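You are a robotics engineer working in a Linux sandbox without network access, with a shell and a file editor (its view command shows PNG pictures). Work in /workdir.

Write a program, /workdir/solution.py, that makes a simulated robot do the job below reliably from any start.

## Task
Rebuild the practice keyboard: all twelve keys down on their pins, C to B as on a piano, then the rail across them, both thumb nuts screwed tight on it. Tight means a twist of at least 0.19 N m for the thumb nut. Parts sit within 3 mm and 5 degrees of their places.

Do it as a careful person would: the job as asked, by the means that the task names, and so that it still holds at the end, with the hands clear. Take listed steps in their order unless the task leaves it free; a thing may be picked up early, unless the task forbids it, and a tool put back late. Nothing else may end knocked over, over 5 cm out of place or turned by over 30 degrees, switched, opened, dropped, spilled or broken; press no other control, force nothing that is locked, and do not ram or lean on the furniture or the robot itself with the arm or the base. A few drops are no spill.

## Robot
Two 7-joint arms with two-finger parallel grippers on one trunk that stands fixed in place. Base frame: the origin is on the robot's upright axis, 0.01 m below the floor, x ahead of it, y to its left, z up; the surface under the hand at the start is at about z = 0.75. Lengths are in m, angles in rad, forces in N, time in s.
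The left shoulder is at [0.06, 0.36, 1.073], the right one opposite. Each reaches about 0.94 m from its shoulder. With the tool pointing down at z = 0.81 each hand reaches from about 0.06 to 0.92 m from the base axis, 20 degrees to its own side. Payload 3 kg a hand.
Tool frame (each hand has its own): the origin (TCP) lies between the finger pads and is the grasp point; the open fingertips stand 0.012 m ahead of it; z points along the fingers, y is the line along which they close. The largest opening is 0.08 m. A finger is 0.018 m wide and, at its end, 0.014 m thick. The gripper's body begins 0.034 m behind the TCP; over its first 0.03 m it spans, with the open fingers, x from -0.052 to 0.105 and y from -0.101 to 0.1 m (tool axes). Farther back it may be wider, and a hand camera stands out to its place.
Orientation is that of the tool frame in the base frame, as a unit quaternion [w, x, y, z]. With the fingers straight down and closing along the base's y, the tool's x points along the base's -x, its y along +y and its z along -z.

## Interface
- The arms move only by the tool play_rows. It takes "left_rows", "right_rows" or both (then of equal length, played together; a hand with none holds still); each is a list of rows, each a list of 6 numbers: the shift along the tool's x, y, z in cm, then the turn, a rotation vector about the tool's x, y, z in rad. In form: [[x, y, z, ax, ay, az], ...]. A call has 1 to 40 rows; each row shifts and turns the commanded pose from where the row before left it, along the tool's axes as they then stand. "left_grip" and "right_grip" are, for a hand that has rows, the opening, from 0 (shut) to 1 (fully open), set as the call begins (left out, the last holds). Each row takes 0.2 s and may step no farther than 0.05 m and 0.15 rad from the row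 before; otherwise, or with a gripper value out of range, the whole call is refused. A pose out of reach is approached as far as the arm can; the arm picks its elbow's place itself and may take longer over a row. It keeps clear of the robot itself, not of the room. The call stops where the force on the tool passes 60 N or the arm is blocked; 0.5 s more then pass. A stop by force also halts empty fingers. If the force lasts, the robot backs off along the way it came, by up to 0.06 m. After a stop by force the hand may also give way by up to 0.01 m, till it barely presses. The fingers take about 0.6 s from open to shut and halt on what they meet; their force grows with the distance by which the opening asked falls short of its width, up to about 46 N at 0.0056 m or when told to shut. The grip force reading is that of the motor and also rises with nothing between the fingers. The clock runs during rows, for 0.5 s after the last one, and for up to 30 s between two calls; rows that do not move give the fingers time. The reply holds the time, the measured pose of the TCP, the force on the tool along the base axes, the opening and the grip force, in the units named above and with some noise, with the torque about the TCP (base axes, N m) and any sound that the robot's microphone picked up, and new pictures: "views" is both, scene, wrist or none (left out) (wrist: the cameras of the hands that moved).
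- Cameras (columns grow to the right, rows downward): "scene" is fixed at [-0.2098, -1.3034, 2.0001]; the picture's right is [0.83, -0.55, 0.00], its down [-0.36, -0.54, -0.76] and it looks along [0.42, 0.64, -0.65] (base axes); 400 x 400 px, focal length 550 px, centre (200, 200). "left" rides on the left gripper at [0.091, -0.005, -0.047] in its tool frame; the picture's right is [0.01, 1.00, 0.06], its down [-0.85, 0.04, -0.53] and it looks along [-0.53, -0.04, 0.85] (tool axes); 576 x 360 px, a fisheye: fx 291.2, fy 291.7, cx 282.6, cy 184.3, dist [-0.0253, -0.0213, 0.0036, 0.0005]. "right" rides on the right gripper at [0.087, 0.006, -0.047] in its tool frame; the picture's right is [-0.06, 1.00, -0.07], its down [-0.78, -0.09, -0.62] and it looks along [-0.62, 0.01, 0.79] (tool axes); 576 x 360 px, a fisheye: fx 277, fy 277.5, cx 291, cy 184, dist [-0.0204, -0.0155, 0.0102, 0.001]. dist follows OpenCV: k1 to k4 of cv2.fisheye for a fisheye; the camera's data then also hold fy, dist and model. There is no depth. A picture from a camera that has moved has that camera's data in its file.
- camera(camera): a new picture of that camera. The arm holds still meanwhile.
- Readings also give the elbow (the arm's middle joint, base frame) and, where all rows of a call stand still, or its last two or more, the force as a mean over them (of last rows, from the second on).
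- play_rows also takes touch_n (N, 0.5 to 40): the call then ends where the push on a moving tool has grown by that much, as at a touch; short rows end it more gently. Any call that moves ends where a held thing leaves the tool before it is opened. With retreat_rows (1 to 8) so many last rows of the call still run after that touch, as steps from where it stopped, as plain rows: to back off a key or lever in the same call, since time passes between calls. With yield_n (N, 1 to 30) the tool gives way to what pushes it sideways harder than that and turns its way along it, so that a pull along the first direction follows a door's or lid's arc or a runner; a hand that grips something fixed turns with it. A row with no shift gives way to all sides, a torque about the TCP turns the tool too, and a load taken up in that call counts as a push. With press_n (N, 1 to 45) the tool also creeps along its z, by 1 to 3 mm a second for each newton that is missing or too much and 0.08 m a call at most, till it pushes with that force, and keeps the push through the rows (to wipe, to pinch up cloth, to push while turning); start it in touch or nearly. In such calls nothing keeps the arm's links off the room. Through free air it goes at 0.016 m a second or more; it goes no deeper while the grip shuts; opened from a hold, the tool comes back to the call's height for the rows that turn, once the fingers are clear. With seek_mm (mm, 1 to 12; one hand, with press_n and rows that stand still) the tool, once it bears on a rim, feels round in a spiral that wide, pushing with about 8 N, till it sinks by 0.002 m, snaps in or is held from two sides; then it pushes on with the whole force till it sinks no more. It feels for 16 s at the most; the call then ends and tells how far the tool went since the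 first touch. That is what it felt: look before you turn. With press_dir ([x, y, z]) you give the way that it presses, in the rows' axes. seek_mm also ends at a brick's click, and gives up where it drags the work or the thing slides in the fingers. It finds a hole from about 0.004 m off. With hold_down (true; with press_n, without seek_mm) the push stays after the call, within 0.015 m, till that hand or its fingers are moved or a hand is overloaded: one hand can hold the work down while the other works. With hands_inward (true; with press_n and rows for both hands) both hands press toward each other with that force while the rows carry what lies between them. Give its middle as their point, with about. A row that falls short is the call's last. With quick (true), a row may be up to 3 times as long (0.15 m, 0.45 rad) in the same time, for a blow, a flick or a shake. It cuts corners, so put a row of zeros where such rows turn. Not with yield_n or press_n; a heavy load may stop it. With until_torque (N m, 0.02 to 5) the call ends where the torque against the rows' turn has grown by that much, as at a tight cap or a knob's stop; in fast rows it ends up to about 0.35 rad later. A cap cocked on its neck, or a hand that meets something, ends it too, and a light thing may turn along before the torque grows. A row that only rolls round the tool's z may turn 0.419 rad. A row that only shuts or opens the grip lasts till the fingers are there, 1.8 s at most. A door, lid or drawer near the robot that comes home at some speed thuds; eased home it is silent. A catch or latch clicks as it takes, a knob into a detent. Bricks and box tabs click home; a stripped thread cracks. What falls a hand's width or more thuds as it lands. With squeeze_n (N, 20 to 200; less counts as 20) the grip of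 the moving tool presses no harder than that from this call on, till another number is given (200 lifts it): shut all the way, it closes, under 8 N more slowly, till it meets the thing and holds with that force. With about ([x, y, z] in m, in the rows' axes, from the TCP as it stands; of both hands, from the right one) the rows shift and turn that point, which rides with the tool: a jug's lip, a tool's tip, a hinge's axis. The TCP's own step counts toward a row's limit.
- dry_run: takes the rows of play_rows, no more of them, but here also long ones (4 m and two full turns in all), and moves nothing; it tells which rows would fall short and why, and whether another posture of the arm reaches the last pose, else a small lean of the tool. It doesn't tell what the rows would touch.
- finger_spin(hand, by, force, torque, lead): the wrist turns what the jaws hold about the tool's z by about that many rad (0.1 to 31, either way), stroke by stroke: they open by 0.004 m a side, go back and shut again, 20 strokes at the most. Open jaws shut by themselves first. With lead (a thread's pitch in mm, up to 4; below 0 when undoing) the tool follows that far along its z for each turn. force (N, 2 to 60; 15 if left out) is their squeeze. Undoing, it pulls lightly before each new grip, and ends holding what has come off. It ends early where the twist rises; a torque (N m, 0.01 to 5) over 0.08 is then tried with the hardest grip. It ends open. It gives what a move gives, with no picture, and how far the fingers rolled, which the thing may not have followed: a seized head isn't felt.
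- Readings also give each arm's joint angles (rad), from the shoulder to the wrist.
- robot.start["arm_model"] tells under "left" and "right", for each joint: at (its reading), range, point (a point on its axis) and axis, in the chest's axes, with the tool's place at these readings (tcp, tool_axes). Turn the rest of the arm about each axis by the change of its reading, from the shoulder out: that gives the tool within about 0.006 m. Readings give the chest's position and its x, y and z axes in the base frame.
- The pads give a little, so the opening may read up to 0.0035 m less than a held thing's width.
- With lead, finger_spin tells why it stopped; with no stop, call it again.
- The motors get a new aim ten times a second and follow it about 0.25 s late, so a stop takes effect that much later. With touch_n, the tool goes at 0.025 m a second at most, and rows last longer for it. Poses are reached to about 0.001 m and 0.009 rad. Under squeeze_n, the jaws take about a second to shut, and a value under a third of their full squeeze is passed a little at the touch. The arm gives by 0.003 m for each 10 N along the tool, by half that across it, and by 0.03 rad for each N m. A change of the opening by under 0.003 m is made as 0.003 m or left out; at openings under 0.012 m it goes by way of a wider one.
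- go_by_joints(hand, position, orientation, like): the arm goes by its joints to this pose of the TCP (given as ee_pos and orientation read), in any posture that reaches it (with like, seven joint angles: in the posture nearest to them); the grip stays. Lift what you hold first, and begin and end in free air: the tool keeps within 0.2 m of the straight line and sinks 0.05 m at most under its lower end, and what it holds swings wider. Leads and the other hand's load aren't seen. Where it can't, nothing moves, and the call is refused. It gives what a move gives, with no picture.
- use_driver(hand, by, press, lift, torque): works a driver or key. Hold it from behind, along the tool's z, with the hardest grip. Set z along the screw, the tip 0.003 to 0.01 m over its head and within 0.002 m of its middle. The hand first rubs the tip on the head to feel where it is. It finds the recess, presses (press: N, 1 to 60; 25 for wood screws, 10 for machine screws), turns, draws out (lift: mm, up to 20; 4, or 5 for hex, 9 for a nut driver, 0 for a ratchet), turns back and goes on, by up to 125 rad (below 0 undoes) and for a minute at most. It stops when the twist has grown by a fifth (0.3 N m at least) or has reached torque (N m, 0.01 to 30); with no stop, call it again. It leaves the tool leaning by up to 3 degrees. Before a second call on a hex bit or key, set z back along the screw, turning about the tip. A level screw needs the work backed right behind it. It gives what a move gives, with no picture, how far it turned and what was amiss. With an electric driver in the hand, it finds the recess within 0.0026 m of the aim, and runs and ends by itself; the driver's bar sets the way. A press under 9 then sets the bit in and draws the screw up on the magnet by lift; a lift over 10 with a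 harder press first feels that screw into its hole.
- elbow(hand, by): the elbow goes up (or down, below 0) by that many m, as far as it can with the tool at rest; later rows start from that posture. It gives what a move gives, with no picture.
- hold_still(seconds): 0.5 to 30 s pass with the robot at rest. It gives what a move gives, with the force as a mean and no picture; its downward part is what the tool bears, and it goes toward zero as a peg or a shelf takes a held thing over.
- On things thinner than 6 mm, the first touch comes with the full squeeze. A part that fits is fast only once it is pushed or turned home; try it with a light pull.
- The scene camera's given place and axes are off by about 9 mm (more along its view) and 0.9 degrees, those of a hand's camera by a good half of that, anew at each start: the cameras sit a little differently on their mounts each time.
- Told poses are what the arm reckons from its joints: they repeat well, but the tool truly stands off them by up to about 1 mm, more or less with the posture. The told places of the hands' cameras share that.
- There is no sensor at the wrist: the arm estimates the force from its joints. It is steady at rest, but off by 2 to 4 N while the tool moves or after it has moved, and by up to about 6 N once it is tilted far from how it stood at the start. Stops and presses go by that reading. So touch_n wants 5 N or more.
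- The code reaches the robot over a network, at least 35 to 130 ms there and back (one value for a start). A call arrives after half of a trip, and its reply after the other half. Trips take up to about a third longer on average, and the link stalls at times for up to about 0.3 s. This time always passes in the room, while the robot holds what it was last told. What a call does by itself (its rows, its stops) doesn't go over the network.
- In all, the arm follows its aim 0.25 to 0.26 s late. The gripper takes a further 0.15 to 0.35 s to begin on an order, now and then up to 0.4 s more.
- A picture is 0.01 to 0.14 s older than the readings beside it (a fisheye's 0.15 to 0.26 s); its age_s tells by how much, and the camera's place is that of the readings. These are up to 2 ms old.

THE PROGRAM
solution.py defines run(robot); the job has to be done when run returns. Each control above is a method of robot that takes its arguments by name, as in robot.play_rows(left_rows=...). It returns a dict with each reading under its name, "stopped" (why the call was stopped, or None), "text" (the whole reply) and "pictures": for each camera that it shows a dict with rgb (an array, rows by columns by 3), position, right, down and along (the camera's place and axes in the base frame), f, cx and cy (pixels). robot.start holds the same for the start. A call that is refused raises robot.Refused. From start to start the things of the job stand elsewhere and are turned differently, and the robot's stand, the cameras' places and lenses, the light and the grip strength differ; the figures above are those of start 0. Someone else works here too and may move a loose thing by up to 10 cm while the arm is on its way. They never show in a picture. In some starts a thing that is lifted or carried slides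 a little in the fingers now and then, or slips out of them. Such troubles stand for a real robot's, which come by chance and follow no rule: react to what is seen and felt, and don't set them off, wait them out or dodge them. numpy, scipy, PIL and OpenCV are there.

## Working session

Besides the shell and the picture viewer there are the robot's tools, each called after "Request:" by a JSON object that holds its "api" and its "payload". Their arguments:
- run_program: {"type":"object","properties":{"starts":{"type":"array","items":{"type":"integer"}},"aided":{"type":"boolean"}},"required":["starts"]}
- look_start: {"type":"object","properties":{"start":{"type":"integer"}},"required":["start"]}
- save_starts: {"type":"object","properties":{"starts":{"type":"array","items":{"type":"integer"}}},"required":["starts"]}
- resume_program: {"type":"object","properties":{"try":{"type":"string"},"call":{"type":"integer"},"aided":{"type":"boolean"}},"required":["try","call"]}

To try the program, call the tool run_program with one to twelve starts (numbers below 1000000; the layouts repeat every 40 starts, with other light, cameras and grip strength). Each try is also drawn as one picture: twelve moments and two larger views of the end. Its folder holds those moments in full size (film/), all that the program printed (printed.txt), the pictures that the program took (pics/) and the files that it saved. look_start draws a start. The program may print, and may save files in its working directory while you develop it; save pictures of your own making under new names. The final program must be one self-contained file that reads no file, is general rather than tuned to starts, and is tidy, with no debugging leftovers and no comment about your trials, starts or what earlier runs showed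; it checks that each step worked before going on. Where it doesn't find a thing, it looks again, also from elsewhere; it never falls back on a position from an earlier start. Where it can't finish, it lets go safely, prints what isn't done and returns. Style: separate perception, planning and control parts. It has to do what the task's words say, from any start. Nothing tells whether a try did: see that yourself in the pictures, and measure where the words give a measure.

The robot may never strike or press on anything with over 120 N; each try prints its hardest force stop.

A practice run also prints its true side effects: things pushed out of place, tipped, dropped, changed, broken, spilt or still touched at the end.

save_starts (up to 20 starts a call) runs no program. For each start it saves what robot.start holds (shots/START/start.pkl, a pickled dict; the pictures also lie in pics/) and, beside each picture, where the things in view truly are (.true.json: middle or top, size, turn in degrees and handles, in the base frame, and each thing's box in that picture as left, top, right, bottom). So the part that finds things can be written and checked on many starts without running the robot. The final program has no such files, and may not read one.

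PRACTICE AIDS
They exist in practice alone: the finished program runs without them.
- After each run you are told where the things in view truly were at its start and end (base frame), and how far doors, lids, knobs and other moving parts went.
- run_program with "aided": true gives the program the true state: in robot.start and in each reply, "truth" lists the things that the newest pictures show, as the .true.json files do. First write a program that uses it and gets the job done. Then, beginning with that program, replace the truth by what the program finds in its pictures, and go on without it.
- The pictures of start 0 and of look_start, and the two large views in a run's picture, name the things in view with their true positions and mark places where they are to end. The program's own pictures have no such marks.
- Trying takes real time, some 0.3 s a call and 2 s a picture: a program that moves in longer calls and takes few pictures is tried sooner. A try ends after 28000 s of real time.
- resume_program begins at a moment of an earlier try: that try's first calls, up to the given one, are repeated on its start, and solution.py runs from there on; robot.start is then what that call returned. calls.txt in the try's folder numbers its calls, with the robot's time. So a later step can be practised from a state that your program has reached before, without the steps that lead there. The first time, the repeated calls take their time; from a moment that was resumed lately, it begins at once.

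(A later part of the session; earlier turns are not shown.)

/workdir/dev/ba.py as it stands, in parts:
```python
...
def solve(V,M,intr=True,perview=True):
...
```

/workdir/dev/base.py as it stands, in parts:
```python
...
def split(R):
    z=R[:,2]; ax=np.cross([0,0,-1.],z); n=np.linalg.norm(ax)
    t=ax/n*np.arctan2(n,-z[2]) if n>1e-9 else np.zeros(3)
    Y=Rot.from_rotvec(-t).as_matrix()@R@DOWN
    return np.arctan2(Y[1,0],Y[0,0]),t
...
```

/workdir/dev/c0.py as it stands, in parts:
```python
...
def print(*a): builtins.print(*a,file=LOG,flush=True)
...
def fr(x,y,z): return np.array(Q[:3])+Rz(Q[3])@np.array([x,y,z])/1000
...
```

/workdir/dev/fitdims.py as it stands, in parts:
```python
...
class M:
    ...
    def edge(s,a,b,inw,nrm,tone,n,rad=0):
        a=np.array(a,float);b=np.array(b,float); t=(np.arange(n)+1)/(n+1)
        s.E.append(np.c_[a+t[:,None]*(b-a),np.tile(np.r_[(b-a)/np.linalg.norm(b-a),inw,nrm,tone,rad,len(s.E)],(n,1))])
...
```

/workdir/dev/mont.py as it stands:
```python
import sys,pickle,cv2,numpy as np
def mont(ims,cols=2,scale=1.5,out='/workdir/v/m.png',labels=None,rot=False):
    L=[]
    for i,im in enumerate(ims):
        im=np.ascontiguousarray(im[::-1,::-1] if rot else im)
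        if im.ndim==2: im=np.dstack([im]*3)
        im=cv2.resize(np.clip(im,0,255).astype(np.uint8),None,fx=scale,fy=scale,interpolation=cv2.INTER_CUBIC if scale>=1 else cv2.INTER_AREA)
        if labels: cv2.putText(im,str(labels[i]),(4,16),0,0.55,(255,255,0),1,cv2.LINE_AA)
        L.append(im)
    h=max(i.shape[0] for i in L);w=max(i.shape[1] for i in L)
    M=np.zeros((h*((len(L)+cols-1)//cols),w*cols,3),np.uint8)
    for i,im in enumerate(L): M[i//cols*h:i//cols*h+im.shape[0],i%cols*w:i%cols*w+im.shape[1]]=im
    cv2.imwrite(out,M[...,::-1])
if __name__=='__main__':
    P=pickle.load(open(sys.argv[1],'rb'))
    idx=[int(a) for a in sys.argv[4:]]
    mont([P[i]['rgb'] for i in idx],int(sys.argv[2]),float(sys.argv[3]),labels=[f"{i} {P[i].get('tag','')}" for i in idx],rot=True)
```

```bash
mkdir -p /workdir/src && cd /workdir && cat > src/a_geometry.py <<'E'
"""Rebuilds the practice keyboard: twelve keys on their pins, then the rail, then both thumb nuts.

Lengths are in millimetres, angles in radians and forces in newtons; a pose is a 4 x 4 matrix.
"""
import itertools
from dataclasses import dataclass, field

import cv2
import numpy as np
from scipy.ndimage import gaussian_filter1d
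from scipy.optimize import linear_sum_assignment
from scipy.spatial.transform import Rotation

SIDES = {'left': 1, 'right': -1}
FULL_OPENING = 80.0


class Setback(Exception):
    """A step did not work; the job goes on after a fresh look."""


# ======================================================================================
# Geometry
# ======================================================================================

UP = np.array([0.0, 0.0, 1.0])
FINGERS_DOWN = np.diag([-1.0, 1.0, -1.0, 1.0])


def pose(position=(0, 0, 0), rotation=np.eye(3)):
    matrix = np.eye(4)
    matrix[:3, :3], matrix[:3, 3] = rotation, position
    return matrix


def shift(x=0.0, y=0.0, z=0.0):
    return pose((x, y, z))


def turn(x=0.0, y=0.0, z=0.0):
    return pose(rotation=Rotation.from_rotvec([x, y, z]).as_matrix())


def turn_vector(matrix):
    return Rotation.from_matrix(matrix[:3, :3]).as_rotvec()


def inverse(matrix):
    return np.linalg.inv(matrix)


def transform(matrix, points):
    return np.asarray(points, float) @ matrix[:3, :3].T + matrix[:3, 3]


def place(matrix):
    return matrix[:3, 3]


def heading(matrix):
    return np.arctan2(matrix[1, 0], matrix[0, 0])


def at_height(matrix, z):
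    return shift(z=z - matrix[2, 3]) @ matrix


def wrap(angle):
    return (angle + np.pi) % (2 * np.pi) - np.pi


def length(vectors):
    return np.linalg.norm(vectors, axis=-1)


def unit(vectors):
    return vectors / (length(vectors)[..., None] + 1e-12)


def box(xs, ys, zs):
    """A box, as the matrix that maps the cube from -1 to 1 onto it."""
    limits = np.array([xs, ys, zs], float)
    return pose(limits.mean(1), np.diag(np.ptp(limits, axis=1) / 2))


def grown(boxes, margin):
    boxes = boxes.copy()
    boxes[:, :3, :3] *= 1 + margin / np.linalg.norm(boxes[:, :3, :3], axis=1, keepdims=True)
    return boxes


def joined(groups):
    return np.concatenate([np.zeros((0, 4, 4)), *groups])


def gap(first, second):
    """A lower bound on the distance between two groups of boxes; below zero where they overlap."""
    def along_faces(a, b):
        half = np.linalg.norm(a[:, :3, :3], axis=1)
        normals = (a[:, :3, :3] / half[:, None]).transpose(0, 2, 1)
        apart = abs(np.einsum('nij,nmj->nmi', normals, b[None, :, :3, 3] - a[:, None, :3, 3]))
        return (apart - half[:, None] - abs(normals[:, None] @ b[None, :, :3, :3]).sum(-1)).max(-1)

    return np.maximum(along_faces(first, second), along_faces(second, first).T).min(initial=np.inf)


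def hidden(eye, points, boxes):
    """Tells for each point whether a box stands between it and the eye."""
    covered = np.zeros(len(points), bool)
    last = 1 - 2.0 / length(points - eye)
    for into_box in inverse(boxes):
        start = transform(into_box, eye)[:, None]
        way = into_box[:3, :3] @ (points - eye).T + 1e-9
        low, high = (-1 - start) / way, (1 - start) / way
        enter, leave = np.minimum(low, high).max(0), np.maximum(low, high).min(0)
        covered |= (enter < leave) & (enter < last) & (leave > 0)
    return covered


E
cat > src/b_shapes.py <<'E'
# ======================================================================================
# Shapes, at nominal size. Own axes: x to the player's right, y to the back, z up.
# ======================================================================================

KEY_ORDER = ['C', 'black', 'D', 'black', 'E', 'F', 'black', 'G', 'black', 'A', 'black', 'B']
HEAD_OFFSETS = {'C': 4.74, 'D': 0.0, 'E': -4.74, 'F': 5.1, 'G': 1.7, 'A': -1.7, 'B': -5.1}
LETTERS = list(HEAD_OFFSETS)
LETTER_Y = -130.0
PIN_PITCH, BALANCE_Y, PIN_SPAN, PIN_TIP = 14.27, 16.7, 90.6, 59.5
STUD_X, STUD_Y, STUD_TIP = 97.0, -3.45, 77.0
FELT_Y, FELT_SPAN = -90.1, 200.7
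KEY_BED, RAIL_BED, NUT_BED = 30.0, 49.0, 63.0
KEY_HALF, KEY_TOP, KEY_TAIL = 6.33, 16.0, 115.1

# How the colour changes across an edge, going inward: weights of red, green and blue.
ANY, GREENER, BLUER = (0, 0, 0), (-1, 1, 0), (-0.3, 0, 1)
LIGHTER, DARKER = (0, 0.65, 0.35), (0, -1, 0)

# The letters on the white keys, one character per square millimetre.
GLYPHS = """
............. ............. ............. ++++++++++++. ............. ............. .............
............. ............. +###++++++... +####+++++#+. ............. ............. ++++++++.....
...++++++##+. +##+++++++... +###.....++.. .+###.....++. ...+++++++... ....+##+..... +####++##+...
..###.....++. +##+...+##+.. .##+.....+... .+###.....++. .+##+....++.. ....####..... .+##+..+###..
.+##......++. .##+....###.. +##+......... .+###........ .##+......+.. ....++##+.... .+##+...###..
.##+......... +##+....+##+. +##+......... .+###........ +##.......... ...++.###.... .+##+...###..
+##+......... +##+....+##+. +###...++.... .+###....+... ###.......... ...+..+##.... .+##+..+##+..
+##+......... +##+....+##+. +###+++#+.... .+###+..++... ##+.......... ..++..+##+... .+##+++##+...
+##+......... +##+....+##+. .###...++.... .+###+++#+... ##+.....+++.. ..++...###... .+##++++##+..
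+##+......... +##+....+##+. .###......... .+###...++... ###.....+##+. ..#++++###+.. .+##+...+##+.
+##+......... .##+....+##+. +##+......... .+##+....+... +##.....+##.. .++....+##+.. .+##+....###.
.###.......+. .##+....+##.. .##+......+.. .+##+........ .##+....+##.. .+......###.. .+##+....###.
.+##+.....++. .##+...+##+.. +##+......+.. .+###........ ..##+...+##.. ++......+##+. .+##+....###.
..+##++..+++. +##++++++.... +###++++++#.. .+###........ ...+++++++... ++......+###. .+##+...+##+.
....+++++++.. ............. ++++++++++... +####++...... ............. +........++.. ++#+++++++...
"""


class Shape:
    """Boxes that fill a thing, and sample points on the edges that show it in a picture."""

    def __init__(self, width=0.0, height=0.0):
        self.width, self.height = width, height
        self.boxes = np.zeros((0, 4, 4))
        self.edges = np.zeros((0, 5, 3))
        self.radii = np.zeros(0)

    def add_box(self, xs, ys, zs):
        self.boxes = joined([self.boxes, [box(xs, ys, zs)]])

    def add_edge(self, start, end, inward, facing, tone, count, radius=0.0):
        """An edge that shows from the side it is facing; with a radius, one outline of a rod."""
        along = unit(np.subtract(end, start))
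        points = np.linspace(start, end, count + 2)[1:-1]
        rows = [[point, along, inward, facing, tone] for point in points]
        self.edges = np.concatenate([self.edges, np.reshape(rows, (-1, 5, 3))])
        self.radii = np.append(self.radii, [radius] * count)

    def add_rectangle(self, xs, ys, z, tone, counts, facing=lambda inward: UP):
        """A level outline, with so many points on its front, right, back and left side."""
        corners = np.array([(xs[i], ys[j], z) for i, j in ((0, 0), (1, 0), (1, 1), (0, 1))])
        for start, end, count in zip(corners, np.roll(corners, -1, 0), counts):
            inward = np.cross(UP, unit(end - start))
            self.add_edge(start, end, inward, facing(inward), tone, count)

    def add_circle(self, centre, radius, tone, count, facing=lambda inward: UP):
        for angle in np.linspace(0, 2 * np.pi, count, endpoint=False):
            inward = np.array([np.cos(angle), np.sin(angle), 0])
            point, along = centre - radius * inward, np.cross(UP, inward)
            self.add_edge(point - along, point + along, inward, facing(inward), tone, 1)

    def add_rod(self, x, y, zs, radius, tone, count):
        for side in (-radius, radius):
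            self.add_edge((x, y, zs[0]), (x, y, zs[1]), UP, UP, tone, count, side)


def felt_shape():
    """The frame's two green felts: their far edges show at their top, their near ones at their foot."""
    shape = Shape()
    for ys, top, foot, counts in (((-120.06, -60.12), 21.7, 20.2, (24, 10) * 2),
                                  ((97.84, 123.34), 30.05, 27.9, (30, 6) * 2)):
        shape.add_rectangle((-83.55, 83.55), ys, top, GREENER, counts, lambda inward: inward + 0.3 * UP)
        shape.add_rectangle((-83.55, 83.55), ys, foot, GREENER, counts, lambda inward: -inward)
    return shape


def frame_shape():
    shape = felt_shape()
    shape.add_box((-108.5, 108.5), (-144.5, 143.2), (0, 17.5))
    shape.add_box((-86, 86), (-144.5, -134), (17, 40))
    shape.add_box((-86, 86), (10.7, 22.7), (17, 27))
    shape.add_box((-84.7, 84.7), (95.4, 125.8), (17, 27))
    shape.add_rectangle((-108.3, 108.3), (25, 142.9), 17, ANY, (0, 14, 24, 14), lambda inward: inward)
    shape.add_rectangle((-86, 86), (12.75, 20.61), 28.74, DARKER, (30, 0) * 2)
    shape.add_rectangle((-86, 86), (10.7, 22.66), 19.75, LIGHTER, (24, 0) * 2, lambda inward: -inward)
    shape.add_rectangle((-84.67, 84.67), (95.35, 125.83), 19.75, LIGHTER, (24, 6) * 2, lambda inward: -inward)
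    for side in (-1, 1):
        x = side * STUD_X
        shape.add_box((side * 86, side * 108.5), (-143, 17), (17, 49))
        shape.add_box((x - 2.5, x + 2.5), (STUD_Y - 2.5, STUD_Y + 2.5), (49, STUD_TIP))
        shape.add_rod(x, STUD_Y, (52, 74), 3.1, BLUER, 8)
    for seat, (y, tip) in itertools.product(range(12), ((BALANCE_Y, PIN_TIP), (BALANCE_Y + PIN_SPAN, 55))):
        x = (seat - 5.5) * PIN_PITCH
        shape.add_box((x - 1.5, x + 1.5), (y - 1.5, y + 1.5), (27, tip))
        shape.add_rod(x, y, (29, 46), 1.5, ANY, 2)
        shape.add_rod(x, y, (47, tip - 3.5), 1.5, DARKER, 2)
    return shape


def key_shape(kind):
    """A key with its origin under the balance hole; 'white' stands for one whose letter is unread."""
    shape = Shape(2 * KEY_HALF, KEY_TOP)
    stem = (-KEY_HALF, KEY_HALF)
    shape.add_box(stem, (-101.5, KEY_TAIL), (0, KEY_TOP))
    for y, half in ((0, 2.78), (PIN_SPAN, 3.26)):
        shape.add_rectangle((-2.04, 2.04), (y - half, y + half), KEY_TOP, DARKER, (2, 1) * 2)
    if kind == 'black':
        shape.add_box((-4.7, 4.7), (-96, -34.5), (KEY_TOP, 27))
        shape.add_rectangle(stem, (-30, KEY_TAIL), KEY_TOP, LIGHTER, (0, 20, 3, 20))
        shape.add_rectangle(stem, (-101.5, -34.5), KEY_TOP, DARKER, (0, 0, 3, 0), lambda inward: -inward)
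        shape.add_rectangle((-4.5, 4.5), (-96, -34.5), 27, DARKER, (0, 8, 3, 8), lambda inward: inward)
        return shape
    shape.add_rectangle(stem, (-102.7, KEY_TAIL), KEY_TOP, LIGHTER, (0, 28, 3, 28))
    shape.add_rectangle(stem, (-147.4, -28.25), KEY_TOP, BLUER, (3, 0, 3, 0))
    if kind == 'white':
        shape.add_box((-16.5, 16.5), (-147.4, -102.7), (0, KEY_TOP))
    else:
        head = (HEAD_OFFSETS[kind] - 11.38, HEAD_OFFSETS[kind] + 11.38)
        shape.add_box(head, (-147.4, -102.7), (0, KEY_TOP))
        shape.add_rectangle(head, (-147.4, -102.7), KEY_TOP, LIGHTER, (0, 6) * 2)
    return shape


def rail_shape():
    shape = Shape(22.0, 14.0)
    shape.add_box((-108.5, 108.5), (-11, 11), (0, 14))
    shape.add_rectangle((-108.5, 108.5), (-11, 11), 14, ANY, (28, 5) * 2)
    for side in (-1, 1):
        shape.add_circle((side * STUD_X, 0, 14), 3.3, DARKER, 10)
    return shape


def nut_shape():
    shape = Shape(25.3, 16.0)
    shape.add_box((-12.2, 12.2), (-4, 4), (0, 16))
    shape.boxes = np.array([turn(z=angle) @ shape.boxes[0] for angle in np.arange(4) * np.pi / 4])
    shape.add_circle((0, 0, 16), 3.0, DARKER, 12)
    shape.add_circle((0, 0, 16), 12.3, ANY, 24)
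    return shape


def gripper_boxes(opening):
    """The fingers, the palm and the camera, in the tool's axes."""
    fingers = [box((-half, half), (side * opening / 2, side * (opening / 2 + thickness)), zs)
               for side in (-1, 1)
               for half, thickness, zs in ((9.5, 14.5, (-2, 12.5)), (10, 21, (-16, -2)), (11, 28, (-34, -16)))]
    return np.array(fingers + [box((-30, 30), (-102, 102), (-120, -34)),
                               box((-54, 112), (-32, 32), (-120, -34))])


SHAPES = {kind: key_shape(kind) for kind in LETTERS + ['white', 'black']}
SHAPES.update(rail=rail_shape(), nut=nut_shape(), frame=frame_shape(), felts=felt_shape())


@dataclass(eq=False)
class Placed:
    """Something whose pose and size a fit may adjust."""
    pose: np.ndarray = field(default_factory=pose)
    scale: float = 1.0


@dataclass(eq=False)
class Body(Placed):
    """The frame or a part; `reading` sums up how well each letter matched on a white key."""
    kind: str = 'frame'
    reading: np.ndarray = field(default_factory=lambda: np.zeros(len(LETTERS)))

    @property
    def shape(self):
        return SHAPES[self.kind]

    @property
    def family(self):
        return 'white' if self.kind in LETTERS else self.kind

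    @property
    def matrix(self):
        return self.pose @ np.diag([self.scale] * 3 + [1.0])

    @property
    def boxes(self):
        return self.matrix @ self.shape.boxes

    def point(self, x=0.0, y=0.0, z=0.0):
        return transform(self.matrix, (x, y, z))

    def moved_to(self, new_pose):
        return Body(new_pose, self.scale, self.kind)


E
cat > src/c_views.py <<'E'
# ======================================================================================
# Perception: pictures, and fitting shapes to their edges
# ======================================================================================

class View:
    """A picture of a hand's fisheye camera. `mount` corrects the told camera pose for all pictures
    of that hand, `wobble` for this one alone."""

    def __init__(self, picture, mount, tool, opening):
        self.image = np.asarray(picture['rgb'], np.float32)
        self.focal = np.array([picture['f'], picture['fy']])
        self.centre = np.array([picture['cx'], picture['cy']])
        self.distortion = np.append(np.array(picture['dist'])[::-1], 1.0)
        axes = np.column_stack([picture['right'], picture['down'], picture['along']])
        self.told = pose(1000 * np.array(picture['position']), Rotation.from_matrix(axes).as_matrix())
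        self.mount, self.wobble = mount, Placed()
        self.fingers = grown(tool @ gripper_boxes(opening + 3)[:6], 1.5 + opening / 30)

    @property
    def pose(self):
        return self.told @ self.mount.pose @ self.wobble.pose

    @property
    def eye(self):
        return place(self.pose)

    def project(self, points):
        local = transform(inverse(self.pose), points)
        radius = length(local[..., :2]) + 1e-12
        angle = np.arctan2(radius, local[..., 2])
        bent = angle * np.polyval(self.distortion, np.minimum(angle, 1.2) ** 2)
        return local[..., :2] * (bent / radius)[..., None] * self.focal + self.centre

    def frames(self, pixels, border=3):
        inside = (pixels > border) & (pixels < np.array(self.image.shape[1::-1]) - 1 - border)
        return inside.all(-1) & (length((pixels - self.centre) / self.focal) < 0.92)

    def shows(self, points, blockers=()):
        return self.frames(self.project(points)) & ~hidden(self.eye, points, joined([self.fingers, *blockers]))

    def colours(self, pixels):
        pixels = pixels.astype(np.float32)
        return cv2.remap(self.image, pixels[..., 0], pixels[..., 1], cv2.INTER_CUBIC,
                         borderMode=cv2.BORDER_REPLICATE)

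    def flattened(self, plane, xs, ys):
        """The picture as it lies on a plane: its colours, their places, and where it is valid."""
        grid = np.stack(np.broadcast_arrays(xs[None], ys[:, None], 0.0), -1)
        points = transform(plane, grid)
        pixels = self.project(points)
        return self.colours(pixels), points, self.frames(pixels)

    def from_above(self, z, step):
        """The picture as it lies on the level plane at this height, around the camera."""
        span = 1.1 * (self.eye[2] - z)
        steps = np.arange(-span, span, step)
        return self.flattened(shift(*self.eye[:2], z), steps, steps)


@dataclass
class Trace:
    """A body's edge points that a view should show, and the edges that were found beside them."""
    view: View
    body: Body
    points: np.ndarray
    found: np.ndarray
    normals: np.ndarray
    weights: np.ndarray

    def errors(self, offset=0.0):
        pixels = self.view.project(transform(self.body.matrix, self.points) + offset)
        return ((pixels - self.found) * self.normals).sum(1)

    def confirmed(self):
        return (self.weights > 0) & (abs(self.errors()) < 1.3)


def outline(view, body, blockers):
    """A body's visible edge points, with their directions, inward directions and tones."""
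    edges, radii = body.shape.edges, body.shape.radii
    points = transform(body.matrix, edges[:, 0])
    along, inward, facing = (edges[:, k] @ body.pose[:3, :3].T for k in (1, 2, 3))
    sight = unit(view.eye - points)
    bulge = unit(np.cross(along, sight)) * radii[:, None] * body.scale
    points, inward = points + bulge, np.where(radii[:, None] == 0, inward, -unit(bulge))
    seen = np.where(radii == 0, (sight * facing).sum(1) > 0.25, abs((sight * along).sum(1)) < 0.85)
    seen &= view.frames(view.project(points), 5)
    if seen.any():
        seen[seen] = view.shows(points[seen], [blockers])
    return points[seen], along[seen], inward[seen], edges[seen, 4]


def trace(view, body, blockers, reach):
    """Searches up to `reach` millimetres across each visible edge of a body for that edge."""
    points, along, inward, tones = outline(view, body, blockers)
    pixels = view.project(points)
    if len(points) == 0:
        return Trace(view, body, points, pixels, pixels, np.zeros(0))
    tangents = unit(view.project(points + 0.1 * along) - pixels)
    normals = tangents[:, ::-1] * (1, -1)
    normals *= np.sign(((view.project(points + 0.1 * inward) - pixels) * normals).sum(1))[:, None]
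    limits = np.clip(reach * view.focal[0] / length(points - view.eye), 2, 30)[:, None]
    across = np.arange(-limits.max() - 1.5, limits.max() + 1.6, 0.5)
    lines = pixels[:, None] + across[:, None] * normals[:, None]
    profiles = np.mean([view.colours(lines + step * tangents[:, None]) for step in (-1.5, -0.5, 0.5, 1.5)], 0)
    slopes = 2 * gaussian_filter1d(profiles, 1.0, axis=1, order=1)
    response = np.where(tones.any(1)[:, None], (slopes * tones[:, None]).sum(2), length(slopes) / 1.7)
    before, here, after = response[:, :-2], response[:, 1:-1], response[:, 2:]
    distance = abs(across[1:-1]) / limits
    merit = ((here >= before) & (here > after) & (distance <= 1)) * here * np.exp(-distance ** 2)
    best = np.arange(len(points)), merit.argmax(1)
    refinement = 0.25 * (before - after)[best] / np.minimum((before - 2 * here + after)[best], -1e-6)
    found = pixels + (across[1:-1][best[1]] + np.clip(refinement, -0.5, 0.5))[:, None] * normals
    weights = (merit[best] > 2.5) * np.clip(here[best] / 10, 0, 1)
    return Trace(view, body, transform(inverse(body.matrix), points), found, normals, weights)


def slack(x=0.0, y=0.0, z=0.0, about_x=0.0, about_y=0.0, about_z=0.0, scale=0.0):
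    """How far a fit may be expected to move a thing along and about its own axes, and to resize it."""
    return np.maximum([x, y, z, about_x, about_y, about_z, scale], 1e-7)


def even_slack(distance, angle):
    return slack(*[distance] * 3, *[angle] * 3)


class Fit:
    """Robust least squares that lays bodies' edges on those of the pictures.

    `slacks` holds what may be adjusted; `carriers` tells which body rides on which."""

    def __init__(self, views, bodies, slacks, others=(), carriers=None):
        self.views, self.bodies, self.others = views, bodies, others
        self.carriers = carriers or {}
        self.columns = {thing: np.arange(7) + 7 * k for k, thing in enumerate(slacks)}
        self.slacks = np.concatenate(list(slacks.values()))
        self.moved = np.zeros(len(self.slacks))

    def run(self, *reaches):
        for reach in reaches:
            blockers = grown(joined(body.boxes for body in [*self.bodies, *self.others]), -0.4)
            traces = [trace(view, body, blockers, reach) for view in self.views for body in self.bodies]
            for tolerance in (1.5 * reach, 0.7 * reach):
                self._apply(self._solve(traces, max(tolerance, 0.8)))
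        return traces

    def _derivatives(self, found, errors):
        """For each adjustable thing, how the errors of a trace change with its pose and size."""
        body, view = found.body, found.view
        points = transform(body.matrix, found.points)
        slopes = np.stack([(found.errors(0.01 * axis) - errors) / 0.01 for axis in np.eye(3)], 1)
        carrier = self.carriers.get(body)
        for thing, origin, sign in ((body, body, 1), (carrier, carrier, 1),
                                    (view.mount, view, -1), (view.wobble, view, -1)):
            if thing in self.columns:
                axes, levers = origin.pose[:3, :3], points - place(origin.pose)
                yield self.columns[thing], sign * np.column_stack(
                    [slopes @ axes, np.cross(levers, slopes) @ axes, (slopes * levers).sum(1)])

    def _solve(self, traces, tolerance):
        normal, gradient = np.eye(len(self.moved)), self.moved / self.slacks
        for found in traces:
            errors = found.errors()
            blocks = list(self._derivatives(found, errors)) if len(errors) else []
            if blocks:
                columns = np.concatenate([block[0] for block in blocks])
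                jacobian = np.hstack([block[1] for block in blocks]) * self.slacks[columns]
                weights = (found.weights / (1 + (errors / tolerance) ** 2) / (0.7 * tolerance)) ** 2
                normal[np.ix_(columns, columns)] += jacobian.T @ (jacobian * weights[:, None])
                gradient[columns] += jacobian.T @ (weights * errors)
        return -np.linalg.solve(normal, gradient) * self.slacks

    def _apply(self, step):
        self.moved += step
        for thing, columns in self.columns.items():
            change = step[columns]
            motion = thing.pose @ shift(*change[:3]) @ turn(*change[3:6]) @ inverse(thing.pose)
            thing.scale *= 1 + change[6]
            for moved in [thing] + [rider for rider, carrier in self.carriers.items() if carrier is thing]:
                moved.pose = motion @ moved.pose


def support(traces, *bodies):
    """The share of the bodies' visible edge points that the pictures confirm, and how many there are."""
    confirmed = np.concatenate([found.confirmed() for found in traces if found.body in bodies])
    return confirmed.sum() / max(len(confirmed), 1), len(confirmed)


E
cat > src/d_detect.py <<'E'
# ======================================================================================
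# Perception: finding the frame and the loose parts in a picture
# ======================================================================================

def green_patches(view, z):
    """The green rectangles at this height: the middle, the length and the width of each."""
    step = 2.0
    colours, points, valid = view.from_above(z, step)
    red, green, blue = cv2.GaussianBlur(colours, None, 1.0).transpose(2, 0, 1)
    mask = (valid & (green > 1.2 * red + 5) & (green > 0.95 * blue)).astype(np.uint8)
    mask = cv2.morphologyEx(mask, cv2.MORPH_CLOSE, np.ones((5, 5)))
    patches = []
    for contour in cv2.findContours(mask, cv2.RETR_EXTERNAL, cv2.CHAIN_APPROX_SIMPLE)[0]:
        middle, sides, _ = cv2.minAreaRect(contour)
        if 135 < step * max(sides) < 205 and cv2.contourArea(contour) > 0.6 * sides[0] * sides[1]:
            patches.append((points[0, 0] + step * np.append(middle, 0), step * max(sides), step * min(sides)))
    return patches


def detect_frame(view, table):
    """The rough pose of the empty frame, from its wide felt in front and its narrow one behind."""
    for front, back in itertools.permutations(green_patches(view, table + 25), 2):
        axis = back[0] - front[0]
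        if 45 < front[2] < 80 and 14 < back[2] < 40 and abs(length(axis) / FELT_SPAN - 1) < 0.2:
            middle = front[0] - FELT_Y / FELT_SPAN * axis
            felts = Body(shift(*middle[:2], table) @ turn(z=np.arctan2(-axis[0], axis[1])),
                         length(axis) / FELT_SPAN, 'felts')
            trial = felts.moved_to(felts.pose)
            traces = Fit([view], [trial], {trial: even_slack(10, 0.04)}).run(8, 4, 2)
            if support(traces, trial)[0] > 0.5:
                return felts
    return None


def dark_spots(shade, inner, outer, contrast):
    """Where a disc is darker than everything on a ring around it; radii in pixels."""
    rim = cv2.GaussianBlur(shade, None, 0.2 * outer)
    ring = np.min([np.roll(rim, (round(outer * np.sin(angle)), round(outer * np.cos(angle))), (0, 1))
                   for angle in np.arange(12) * np.pi / 6], 0)
    depth = ring - cv2.GaussianBlur(shade, None, 0.5 * inner)
    return (depth > contrast) & (depth == cv2.dilate(depth, np.ones((15, 15))))


def hole_pairs(holes, span):
    """Poses with their origin in one hole and their y axis through another, this far away."""
    apart = length(holes[:, None] - holes[None])
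    for first, second in zip(*np.nonzero(abs(apart - span) < 4)):
        axis = holes[second] - holes[first]
        yield shift(*holes[first]) @ turn(z=np.arctan2(-axis[0], axis[1]))


def key_family(view, top, scale):
    """'white' or 'black' where a bare stem and a covered front lie along this pose, else None."""
    def strip(x, start, end):
        colours, _, valid = view.flattened(top, np.array([x * scale]), np.linspace(start, end, 12) * scale)
        return np.log(np.maximum(colours[valid], 0) + 8)

    stem, tail, front = strip(0, 10, 80), strip(0, 98, 110), strip(0, -75, -45)
    beside = np.concatenate([strip(-9, 10, 80), strip(9, 10, 80)])
    if min(len(stem), len(tail), len(front), len(beside)) < 4 or np.ptp(np.append(stem[:, 1], tail[:, 1])) > 0.5:
        return None
    if np.median(stem[:, 1:]) < np.median(beside[:, 1:]):
        return None
    change = np.median(front, 0) - np.median(stem, 0)
    if change[0] < -0.3:
        return 'black'
    return 'white' if change[2] > 0.08 else None


def guess_parts(view, table, scale):
    """Bodies that would explain the dark holes in a picture."""
    colours, points, valid = view.from_above(table + KEY_TOP * scale, scale)
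    valid = cv2.erode(valid.astype(np.uint8), np.ones((15, 15))) > 0
    red, green, blue = np.log(np.maximum(colours, 0) + 8).transpose(2, 0, 1)
    for top in hole_pairs(points[valid & dark_spots(green, 2, 4.5, 0.2)], PIN_SPAN * scale):
        family = key_family(view, top, scale)
        if family:
            yield Body(at_height(top, table), scale, family)
    bores = points[valid & dark_spots(red, 3, 7, 0.2)]
    for top in hole_pairs(bores, 2 * STUD_X * scale):
        if top[0, 0] > 0:
            yield Body(at_height(top, table) @ shift(y=STUD_X * scale) @ turn(z=np.pi / 2), scale, 'rail')
    for middle in np.concatenate([bores, points[valid & dark_spots(blue, 10, 21, 0.15)]]):
        yield Body(shift(*middle[:2], table), scale, 'nut')


def plain_top(view, part):
    """Tells whether the top of a rail or a nut has one colour, and that of a nut is brassy."""
    if part.kind == 'rail':
        spots = [(x, y, 14) for x in np.linspace(-85, 85, 18) for y in (-5, 5)]
    else:
        spots = [(7.5 * np.cos(angle), 7.5 * np.sin(angle), 16) for angle in np.arange(12) * np.pi / 6]
    spots = transform(part.matrix, spots)
    spots = spots[view.shows(spots)]
    if len(spots) < 10:
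        return False
    shades = np.log(np.maximum(view.colours(view.project(spots)[None])[0], 0) + 8)
    red, green, blue = np.median(shades, 0)
    return abs(np.diff(shades[:, 0])).max() < 0.45 and (red > green if part.kind == 'rail' else green > blue)


LYING = slack(3, 3, 0.5, about_z=0.05)


def detect_parts(view, table, scale, known):
    """The upright parts in a picture, apart from the known bodies, with their support."""
    found = []
    taken = joined(body.boxes for body in known)
    for part in guess_parts(view, table, scale):
        if gap(part.boxes[:1], taken) < -3 or (part.kind in ('rail', 'nut') and not plain_top(view, part)):
            continue
        share, count = support(Fit([view], [part], {part: LYING}, known).run(4, 2), part)
        if share > 0.7 and count > 0.55 * len(part.shape.edges):
            part.pose = at_height(part.pose, table)
            found.append((share, part))
    kept = []
    for share, part in sorted(found, key=lambda entry: (entry[1].kind == 'nut', -entry[0])):
        if gap(part.boxes[:1], joined(other.boxes[:1] for _, other in kept)) > -3:
            kept.append((share, part))
    return kept


def letter_templates():
    ink = np.array([[{'#': 0.9, '+': 0.45}.get(mark, 0.0) for mark in row] for row in GLYPHS.strip().split('\n')])
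    glyphs = [np.pad(ink[:, 14 * k:14 * k + 12], 2).astype(np.float32) for k in range(len(LETTERS))]
    return [cv2.GaussianBlur(cv2.resize(glyph, None, fx=2, fy=2), None, 0.8) for glyph in glyphs]


def read_letter(view, key, blockers):
    """How well each letter matches a white key's head, weighted by how near it is; zeros if unseen."""
    head = key.matrix @ shift(0, LETTER_Y + 0.5, KEY_TOP)
    sight = view.eye - place(head)
    corners = transform(head, [(x, y, 0) for x in (-12, 12) for y in (-10, 10)])
    if unit(sight) @ key.pose[:3, 2] < 0.6 or not view.shows(corners, [blockers]).all():
        return np.zeros(len(LETTERS))
    scores = []
    for offset, template in zip(HEAD_OFFSETS.values(), letter_templates()):
        patch = view.flattened(head, offset + np.arange(-8.75, 9, 0.5), np.arange(10.75, -11, -0.5))[0]
        scores.append(cv2.matchTemplate(-patch.mean(2), template, cv2.TM_CCOEFF_NORMED).max())
    return np.array(scores) * (max(scores) > 0.55) * (250 / max(length(sight), 150)) ** 2


E
cat > dev/lib.py <<'E'
import sys,glob,pickle,json,time
sys.path.insert(0,'/workdir/dev')
from mont import mont
def log(*a): pass
for _f in sorted(glob.glob('/workdir/src/*.py')): exec(compile(open(_f).read(),_f,'exec'))
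np.set_printoptions(suppress=True,linewidth=200,precision=2)
def kind_of(n): return n[6].upper() if 'white' in n else 'black' if 'black' in n else 'rail' if 'rail' in n else 'nut' if 'nut' in n else 'frame'
def truth_bodies(T):
    f=T[0]; s=(sum(f['size'][:2])+T[1]['size'][1]+T[2]['size'][1]+T[13]['size'][0])/(.218+.289+.262+.216+.217); z=f['foot_top_z'][0]*1e3
    out=[]
    for t in T:
        k=kind_of(t['name']); off=(-HEAD_OFFSETS[k],16.2) if k in LETTERS else (0,-6.8) if k=='black' else (0,0)
        out.append(Body(shift(t['centre'][0]*1e3,t['centre'][1]*1e3,z)@turn(z=np.radians(t['yaw']))@shift(off[0]*s,off[1]*s),s,k))
    return out
def layout(st): return truth_bodies(json.load(open(f'/workdir/shots/{st%40}/pics/000_scene.true.json'))['things'])
def draw(traces,view=None,z=2):
    view=view or traces[0].view
    im=cv2.resize(view.image,None,fx=z,fy=z,interpolation=cv2.INTER_CUBIC).clip(0,255).astype(np.uint8)
    for t in traces:
        if t.view is not view or not len(t.points): continue
        for a,ok in zip(view.project(transform(t.body.matrix,t.points)),t.confirmed()):
            cv2.circle(im,tuple(((a+.5)*z).astype(int)),1,(0,255,255) if ok else (255,0,255),-1)
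    return im
E
cat > dev/t1.py <<'E'
exec(open('/workdir/dev/lib.py').read())
cal=pickle.load(open('dev/cal2.pkl','rb'))
for st in (0,4,7,14,36,37):
    Ps=pickle.load(open(f'runs/005_start{st}/pics.pkl','rb')); M={h:Placed() for h in SIDES}; t0=time.time()
    V=[View(p,M[p['cam']],pose(p['tcp']*1e3,p['R']),80) for p in Ps]
    S=[v for v,p in zip(V,Ps) if p['tag']=='survey']; F=[v for v,p in zip(V,Ps) if p['tag']=='frame']
    D=[detect_frame(v,745) for v in S]; fr=next(d for d in D if d)
    sl={fr:slack(20,20,15,about_z=.1,scale=.06)}|{m:even_slack(6,.012) for m in M.values()}
    Fit([v for v,d in zip(S,D) if d],[fr],sl).run(20,10,5)
    fit=Fit(F+[v for v,d in zip(S,D) if d],[fr],sl|{v.wobble:even_slack(.3,.001) for v in F+S}); fit.run(15,8,4); fr.kind='frame'; tr=fit.run(2,1,1)
    print(st,sum(d is not None for d in D),place(fr.pose)-cal[st][0][:3]*1e3,round(fr.scale-cal[st][0][4],4),[place(M[h].pose)-cal[st][1][h][:3] for h in M],np.array([support([t],fr)[0] for t in tr]).min().round(2),round(time.time()-t0,1))
    T=layout(st); cnt=np.zeros(len(T),int); rd=np.zeros((len(T),7)); mn=np.ones(len(T))
    for i,v in enumerate(S+F):
        for sh,p in detect_parts(v,fr.pose[2,3],fr.scale,[fr]):
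            d=[length(place(t.pose)-place(p.pose))+1e3*(t.family!=p.kind) for t in T]; k=np.argmin(d)
            if d[k]>4: print('  false',i,p.kind,round(sh,2),place(p.pose),round(d[k]))
            else:
                cnt[k]+=1; mn[k]=min(mn[k],sh)
                if p.kind=='white':
                    r=read_letter(v,p,fr.boxes); rd[k]+=r
                    if r.any() and LETTERS[r.argmax()]!=T[k].kind: print('  misread',T[k].kind,r)
    print('  ',cnt[1:],mn[1:],[(t.kind,LETTERS[r.argmax()],float(round(np.sort(r)[-1]-np.sort(r)[-2],2))) for t,r in zip(T,rd) if t.family=='white'],round(time.time()-t0,1))
E
python dev/t1.py
```

```text
0 3 [0.1  0.02 0.74] -0.0025 [array([ 0.02,  0.23, -0.03]), array([-0.17,  0.17, -0.04])] 0.78 0.5
  false 2 black 0.9 [ 573.61 -286.2   750.05] 90
  false 2 nut 0.83 [ 674.6  -212.    750.05] 201
  false 4 nut 0.78 [742.44 -32.1  750.05] 9
  false 6 nut 0.81 [ 557.89 -259.58  750.05] 301
  false 6 nut 0.75 [570.96 340.72 750.05] 405
  false 9 nut 0.75 [768.35 233.6  750.05] 259
  false 9 nut 0.72 [788.92 294.27 750.05] 321
  false 18 black 1.0 [ 573.26 -283.89  750.05] 89
  false 18 nut 0.78 [ 419.53 -335.46  750.05] 321
   [2 3 2 1 4 5 5 4 4 3 2 5 3 5 3] [1.   1.   1.   1.   1.   1.   0.92 1.   1.   1.   1.   1.   0.95 0.89 0.83] [('C', 'C', 0.16), ('D', 'D', 0.23), ('E', 'E', 0.44), ('F', 'F', 0.57), ('G', 'G', 0.11), ('A', 'A', 0.71), ('B', 'B', 0.41)] 2.8
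4 2 [-0.17  0.28  0.54] -0.0035 [array([ 0.09, -0.04, -0.08]), array([0.15, 0.14, 0.09])] 0.68 0.4
  false 2 nut 0.72 [ 661.58 -888.88  744.98] 749
  false 3 nut 0.81 [ 879.33 -844.78  744.98] 676
  false 3 nut 0.72 [ 862.93 -187.16  744.98] 19
  false 8 nut 0.78 [754.06 464.21 744.98] 529
  false 9 black 0.86 [681.   419.36 744.98] 91
  false 9 black 0.84 [692.41 300.81 744.98] 102
  false 9 black 0.79 [713.06 221.94 744.98] 92
  false 9 nut 0.75 [782.45 267.64 744.98] 332
  false 10 black 0.95 [693.28 299.34 744.98] 102
  false 10 black 0.83 [681.91 418.04 744.98] 93
  false 10 nut 0.72 [784.57 265.5  744.98] 329
  false 11 nut 0.78 [784.27 264.87 744.98] 329
  false 12 nut 0.83 [784.   263.49 744.98] 328
  false 18 nut 0.87 [784.8  264.19 744.98] 328
   [3 4 2 5 5 5 2 1 4 4 2 3 0 3 3] [1.   0.87 1.   0.95 1.   1.   1.   1.   0.89 1.   0.95 1.   1.   0.94 0.97] [('C', 'C', 0.36), ('D', 'D', 0.09), ('E', 'E', 0.38), ('F', 'F', 0.42), ('G', 'G', 0.06), ('A', 'A', 0.77), ('B', 'B', 0.11)] 2.5
7 1 [ 0.05  0.34 -0.17] 0.0055 [array([ 0.38,  0.65, -1.06]), array([ 0.19, -0.07, -0.95])] 0.72 0.4
  false 0 nut 0.83 [706.87  -6.93 740.68] 215
  false 1 black 0.89 [ 543.27 -496.85  740.68] 86
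  false 2 white 0.98 [ 615.68 -333.5   740.68] 169
  false 2 nut 0.84 [ 792.28 -600.74  740.68] 297
  false 3 black 0.89 [ 618.41 -332.66  740.68] 88
  false 3 nut 1.0 [ 716.65 -219.78  740.68] 4
  false 4 nut 0.94 [ 788.25 -600.44  740.68] 295
  false 4 nut 0.86 [ 820.37 -645.73  740.68] 349
  false 4 nut 0.83 [706.97  -9.39 740.68] 213
  false 5 black 0.98 [649.47 -23.89 740.68] 152
  false 5 black 0.86 [615.84  85.46 740.68] 106
  false 5 black 0.84 [631.97 120.6  740.68] 102
  false 7 nut 0.72 [438.84  13.29 740.68] 361
  false 9 black 0.83 [736.35 225.27 740.68] 172
  false 9 nut 0.81 [768.45 164.36 740.68] 390
  false 11 black 0.86 [653.4  196.69 740.68] 87
  false 11 black 0.83 [648.65 -21.79 740.68] 150
  false 11 nut 0.81 [ 721.39 -201.5   740.68] 22
  false 11 nut 0.78 [ 715.39 -208.23  740.68] 14
  false 12 black 0.96 [598.38  26.16 740.68] 86
  false 15 nut 0.72 [708.16  -7.87 740.68] 214
  false 23 nut 0.73 [ 693.47 -220.94  740.68] 20
   [3 4 2 4 2 5 2 3 1 2 1 5 4 5 8] [1.   1.   1.   1.   1.   1.   0.92 1.   1.   1.   1.   1.   0.94 0.97 0.86] [('C', 'C', 0.23), ('D', 'D', 0.21), ('E', 'E', 0.16), ('F', 'F', 0.32), ('G', 'G', 0.12), ('A', 'A', 0.43), ('B', 'B', 0.34)] 3.1
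14 1 [-0.07  0.   -1.52] 0.0078 [array([ 0.03, -0.24, -0.23]), array([ 0.24, -0.64, -0.3 ])] 0.74 0.4
  false 3 black 0.95 [ 698.5  -463.49  748.91] 96
  false 3 nut 0.81 [ 868.08 -292.29  748.91] 492
  false 4 black 0.9 [ 708.49 -335.45  748.91] 96
  false 4 black 0.79 [ 697.12 -464.74  748.91] 95
  false 4 nut 0.81 [ 840.66 -631.23  748.91] 336
  false 5 black 0.83 [ 616.66 -388.79  748.91] 59
  false 5 nut 0.78 [855.53 -91.42 748.91] 638
   [5 4 4 3 2 4 3 2 1 4 2 3 1 2 2] [1.   0.91 1.   1.   1.   1.   1.   1.   1.   1.   1.   1.   1.   0.92 1.  ] [('C', 'C', 0.26), ('D', 'D', 0.27), ('E', 'E', 0.1), ('F', 'F', 0.3), ('G', 'G', 0.23), ('A', 'A', 0.24), ('B', 'B', 0.18)] 2.5
36 1 [ 0.11  0.   -2.6 ] 0.016 [array([-0.06, -0.82, -0.3 ]), array([-0.05, -1.07, -0.67])] 0.71 0.4
  false 0 black 1.0 [540.75 163.28 745.18] 4
  false 0 white 1.0 [492.37 213.66 745.18] 5
  false 3 black 0.83 [ 644.82 -369.05  745.18] 91
  false 3 nut 0.72 [ 873.38 -187.36  745.18] 12
  false 4 black 0.98 [ 643.87 -371.14  745.18] 90
  false 5 black 0.84 [ 645.68 -371.    745.18] 92
  false 5 black 0.83 [631.16 152.11 745.18] 89
  false 5 nut 0.83 [761.6  116.05 745.18] 298
  false 9 nut 0.75 [711.31 301.4  745.18] 483
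  false 11 black 0.95 [632.11 149.46 745.18] 91
  false 12 black 0.95 [633.34 153.35 745.18] 91
  false 18 white 0.96 [633.57 152.02 745.18] 62
  false 21 nut 0.97 [ 745.69 -182.55  745.18] 4
   [3 4 2 1 3 3 4 4 2 3 2 3 2 3 3] [1.   0.92 1.   1.   1.   1.   0.89 1.   1.   1.   0.92 1.   0.88 0.92 0.97] [('C', 'C', 0.23), ('D', 'D', 0.25), ('E', 'E', 0.09), ('F', 'F', 0.37), ('G', 'G', 0.26), ('A', 'A', 0.25), ('B', 'B', 0.23)] 2.6
37 1 [-1.1   0.16  1.16] -0.0014 [array([-0.6 , -0.93, -1.57]), array([-0.73,  0.62, -0.77])] 0.62 0.4
  false 0 black 1.0 [ 561.93 -412.17  739.27] 4
  false 0 white 1.0 [ 637.22 -319.88  739.27] 112
  false 0 nut 0.75 [ 684.18 -461.4   739.27] 266
  false 2 nut 0.86 [ 687.73 -915.52  739.27] 688
  false 3 nut 0.75 [ 681.42 -175.68  739.27] 150
  false 4 black 0.84 [ 661.88 -160.98  739.27] 95
  false 4 nut 0.78 [776.14  45.73 739.27] 131
  false 5 black 0.95 [ 662.61 -160.99  739.27] 96
  false 5 black 0.83 [ 639.02 -321.82  739.27] 97
  false 6 nut 0.83 [775.5   45.78 739.27] 131
  false 9 nut 0.78 [857.98 235.68 739.27] 324
  false 10 black 0.9 [729.56 275.39 739.27] 136
  false 10 black 0.82 [716.26 188.8  739.27] 96
  false 11 black 0.87 [644.99 327.25 739.27] 93
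  false 15 nut 0.75 [774.    45.82 739.27] 131
  false 18 nut 0.78 [ 535.22 -222.92  739.27] 26
   [3 2 4 4 2 3 2 3 3 6 3 5 3 3 8] [1.   1.   1.   1.   1.   1.   1.   1.   0.84 1.   0.97 1.   0.73 1.   0.89] [('C', 'C', 0.12), ('D', 'D', 0.22), ('E', 'E', 0.08), ('F', 'F', 0.18), ('G', 'G', 0.1), ('A', 'A', 1.09), ('B', 'B', 0.27)] 2.7
```

```bash
cd /workdir && python - <<'E'
s=open('src/d_detect.py').read()
a=s.index('LYING = '); b=s.index('def letter_templates')
s=s[:a]+'''LYING = slack(3, 3, 0.5, about_z=0.05)


def views_of(views, body):
    """The views that look down on a body steeply enough to judge it."""
    return [view for view in views if unit(view.eye - body.point())[2] > 0.62]


def detect_parts(views, table, scale, known):
    """The upright parts that the pictures agree on, best first, apart from the known bodies."""
    found = []
    taken = joined(body.boxes for body in known)
    for view in views:
        for part in guess_parts(view, table, scale):
            if any(other.kind == part.kind and length(other.point() - part.point()) < 4 for _, other in found):
                continue
            if gap(part.boxes[:1], taken) < -3 or (part.kind in ('rail', 'nut') and not plain_top(view, part)):
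                continue
            if support(Fit([view], [part], {part: LYING}, known).run(4, 2), part)[0] < 0.7:
                continue
            witnesses = views_of(views, part) or [view]
            share, count = support(Fit(witnesses, [part], {part: LYING}, known).run(3, 1), part)
            if share > 0.7 and count > 0.55 * len(part.shape.edges):
                part.pose = at_height(part.pose, table)
                found.append((share - 0.1 * len(part.shape.edges) / count, part))
    kept = []
    for merit, part in sorted(found, key=lambda entry: (entry[1].kind == 'nut', -entry[0])):
        if gap(part.boxes, joined(other.boxes[:1] for other in kept)) > -6:
            kept.append(part)
            part.merit = merit  #dbg
    return kept


'''+s[b:]
open('src/d_detect.py','w').write(s)
E
cat > dev/t1.py <<'E'
exec(open('/workdir/dev/lib.py').read())
cal=pickle.load(open('dev/cal2.pkl','rb'))
for st in (0,4,7,14,36,37):
    Ps=pickle.load(open(f'runs/005_start{st}/pics.pkl','rb')); M={h:Placed() for h in SIDES}; t0=time.time()
    V=[View(p,M[p['cam']],pose(p['tcp']*1e3,p['R']),80) for p in Ps]
    S=[v for v,p in zip(V,Ps) if p['tag']=='survey']; F=[v for v,p in zip(V,Ps) if p['tag']=='frame']
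    D=[detect_frame(v,745) for v in S]; fr=next(d for d in D if d)
    sl={fr:slack(20,20,15,about_z=.1,scale=.06)}|{m:even_slack(6,.012) for m in M.values()}
    fit=Fit(F+views_of(S,fr),[fr],sl|{v.wobble:even_slack(.3,.001) for v in F+S}); fit.run(25,15,8,4); fr.kind='frame'; tr=fit.run(2,1,1)
    print(st,len(tr),place(fr.pose)-cal[st][0][:3]*1e3,round(fr.scale-cal[st][0][4],4),[place(M[h].pose)-cal[st][1][h][:3] for h in M],np.array([support([t],fr)[0] for t in tr]).min().round(2),round(time.time()-t0,1))
    T=layout(st); o=[]
    for p in detect_parts(S,fr.pose[2,3],fr.scale,[fr]):
        d=[length(place(t.pose)[:2]-place(p.pose)[:2])+1e3*(t.family!=p.kind) for t in T]; k=np.argmin(d)
        o.append(f'{p.kind[0]}{p.merit:.2f}'+(f'!{place(p.pose)[:2].round()}' if d[k]>3 else ''))
    print('  ',*o,round(time.time()-t0,1))
E
python dev/t1.py
```

```text
0 19 [0.07 0.01 0.94] -0.0036 [array([-0.06,  0.28,  0.07]), array([-0.1 ,  0.2 ,  0.04])] 0.77 0.6
   w0.98 w0.98 b0.98 w0.98 w0.98 b0.98 w0.97 w0.97 w0.97 b0.97 b0.95 b0.94 r0.84 n0.92 n0.81 3.1
4 20 [-0.18  0.23  1.41] -0.0043 [array([-0.07,  0.46, -0.61]), array([ 0.03,  0.48, -0.5 ])] 0.59 0.6
   w0.98 w0.98 w0.98 w0.98 w0.97 w0.96 b0.96 b0.95 b0.95 b0.92 b0.91 w0.86 r0.80 n0.94 n0.87 n0.68![ 880. -844.] 2.7
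7 20 [0.03 0.24 0.54] -0.0003 [array([ 0.18,  0.67, -0.35]), array([ 0.42, -0.04, -0.15])] 0.49 0.5
   w0.97 w0.96 w0.95 w0.94 b0.93 b0.93 b0.92 r0.91 b0.88 w0.87 w0.83 b0.80 w0.80 n0.87 n0.82 n0.66![ 819. -643.] 3.3
14 20 [-0.09 -0.03  0.34] 0.0002 [array([ 0.07,  0.35, -0.44]), array([ 0.29, -0.05, -0.4 ])] 0.66 0.5
   w0.98 w0.98 w0.98 w0.98 w0.97 w0.97 b0.97 b0.97 r0.97 w0.95 b0.92 b0.92 b0.92 n0.92 n0.87 2.6
36 20 [ 0.05 -0.03  0.72] -0.0 [array([ 0.18,  0.25, -0.36]), array([ 0.13,  0.12, -0.44])] 0.7 0.5
   w0.98 w0.98 w0.98 w0.98 w0.98 b0.98 w0.97 b0.97 w0.97 b0.94 b0.93 b0.92 r0.91 n0.93 n0.90 2.7
37 20 [-1.06  0.1   1.54] -0.0041 [array([-0.43, -0.95, -1.37]), array([-0.47,  0.38, -0.57])] 0.61 0.5
   w0.98 b0.98 w0.98 w0.98 w0.98 b0.98 w0.98 b0.97 w0.96 w0.95 b0.93 r0.90 b0.81![ 658. -426.] n0.96 n0.94 2.8
```

```bash
cd /workdir && cat > /tmp/t.py <<'E'
import pickle,json,numpy as np
for st in (0,4,7,14,36,37):
    Ps=pickle.load(open(f'runs/005_start{st}/pics.pkl','rb')); T=json.load(open(f'shots/{st}/pics/000_scene.true.json'))['things']; seen=set()
    for i,p in enumerate(Ps):
        for t in p['truth'] or []:
            c=[u for u in T if u['name']==t['name']]
            if not c: continue
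            d=[np.linalg.norm(np.subtract(u['centre'],t['centre'])) for u in c]
            if min(d)>.002 and t['name'] not in seen: seen.add(t['name']); u=c[np.argmin(d)]; print(st,i,p['tcp'].round(2),t['name'],t['centre'],t['yaw'],u['centre'],u['yaw'])
E
python /tmp/t.py
```

```text
(no output)
```

```bash
cd /workdir && sed -e 's/(0,4,7,14,36,37)/(37,)/' dev/t1.py > /tmp/t.py && cat >> /tmp/t.py <<'E'
for t in T[1:]:
    t.pose=at_height(t.pose,fr.pose[2,3]); tr=Fit(views_of(S,t),[t],{t:LYING},[fr]).run(3,1); print(t.kind,place(t.pose)[:2].round(),round(np.degrees(heading(t.pose))),np.round(support(tr,t),2),sum(length(g.point()-t.point())<5 and g.kind==t.family for v in S for g in guess_parts(v,fr.pose[2,3],fr.scale)))
tr=Fit([S[0],F[1]],[fr]+T[1:],{fr:slack()}).run(1)
mont([draw(tr,S[0]),draw(tr,F[1])],1,1,rot=True)
E
python /tmp/t.py | tail -15
```

```text
C [ 529. -291.] 99 [  1. 475.] 3
black [ 568. -181.] -78 [  1. 400.] 2
D [634. 280.] -93 [  1. 532.] 4
black [620. 192.] -92 [  1. 428.] 4
E [610. 434.] 71 [  1. 403.] 2
F [ 505. -378.] 86 [  0.99 387.  ] 3
black [551. 324.] -88 [  0.99 356.  ] 3
G [ 589. -510.] -76 [  0.99 387.  ] 3
black [ 543. -328.] -87 [  0.96 319.  ] 4
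A [567. 148.] -89 [  1. 430.] 3
black [ 563. -417.] -96 [  0.98 313.  ] 5
B [505. 230.] 97 [  1. 459.] 4
rail [817. 139.] -113 [  0.94 285.  ] 3
nut [798. -83.] 152 [  1. 123.] 5
nut [ 526. -247.] -37 [  0.97 221.  ] 8
```

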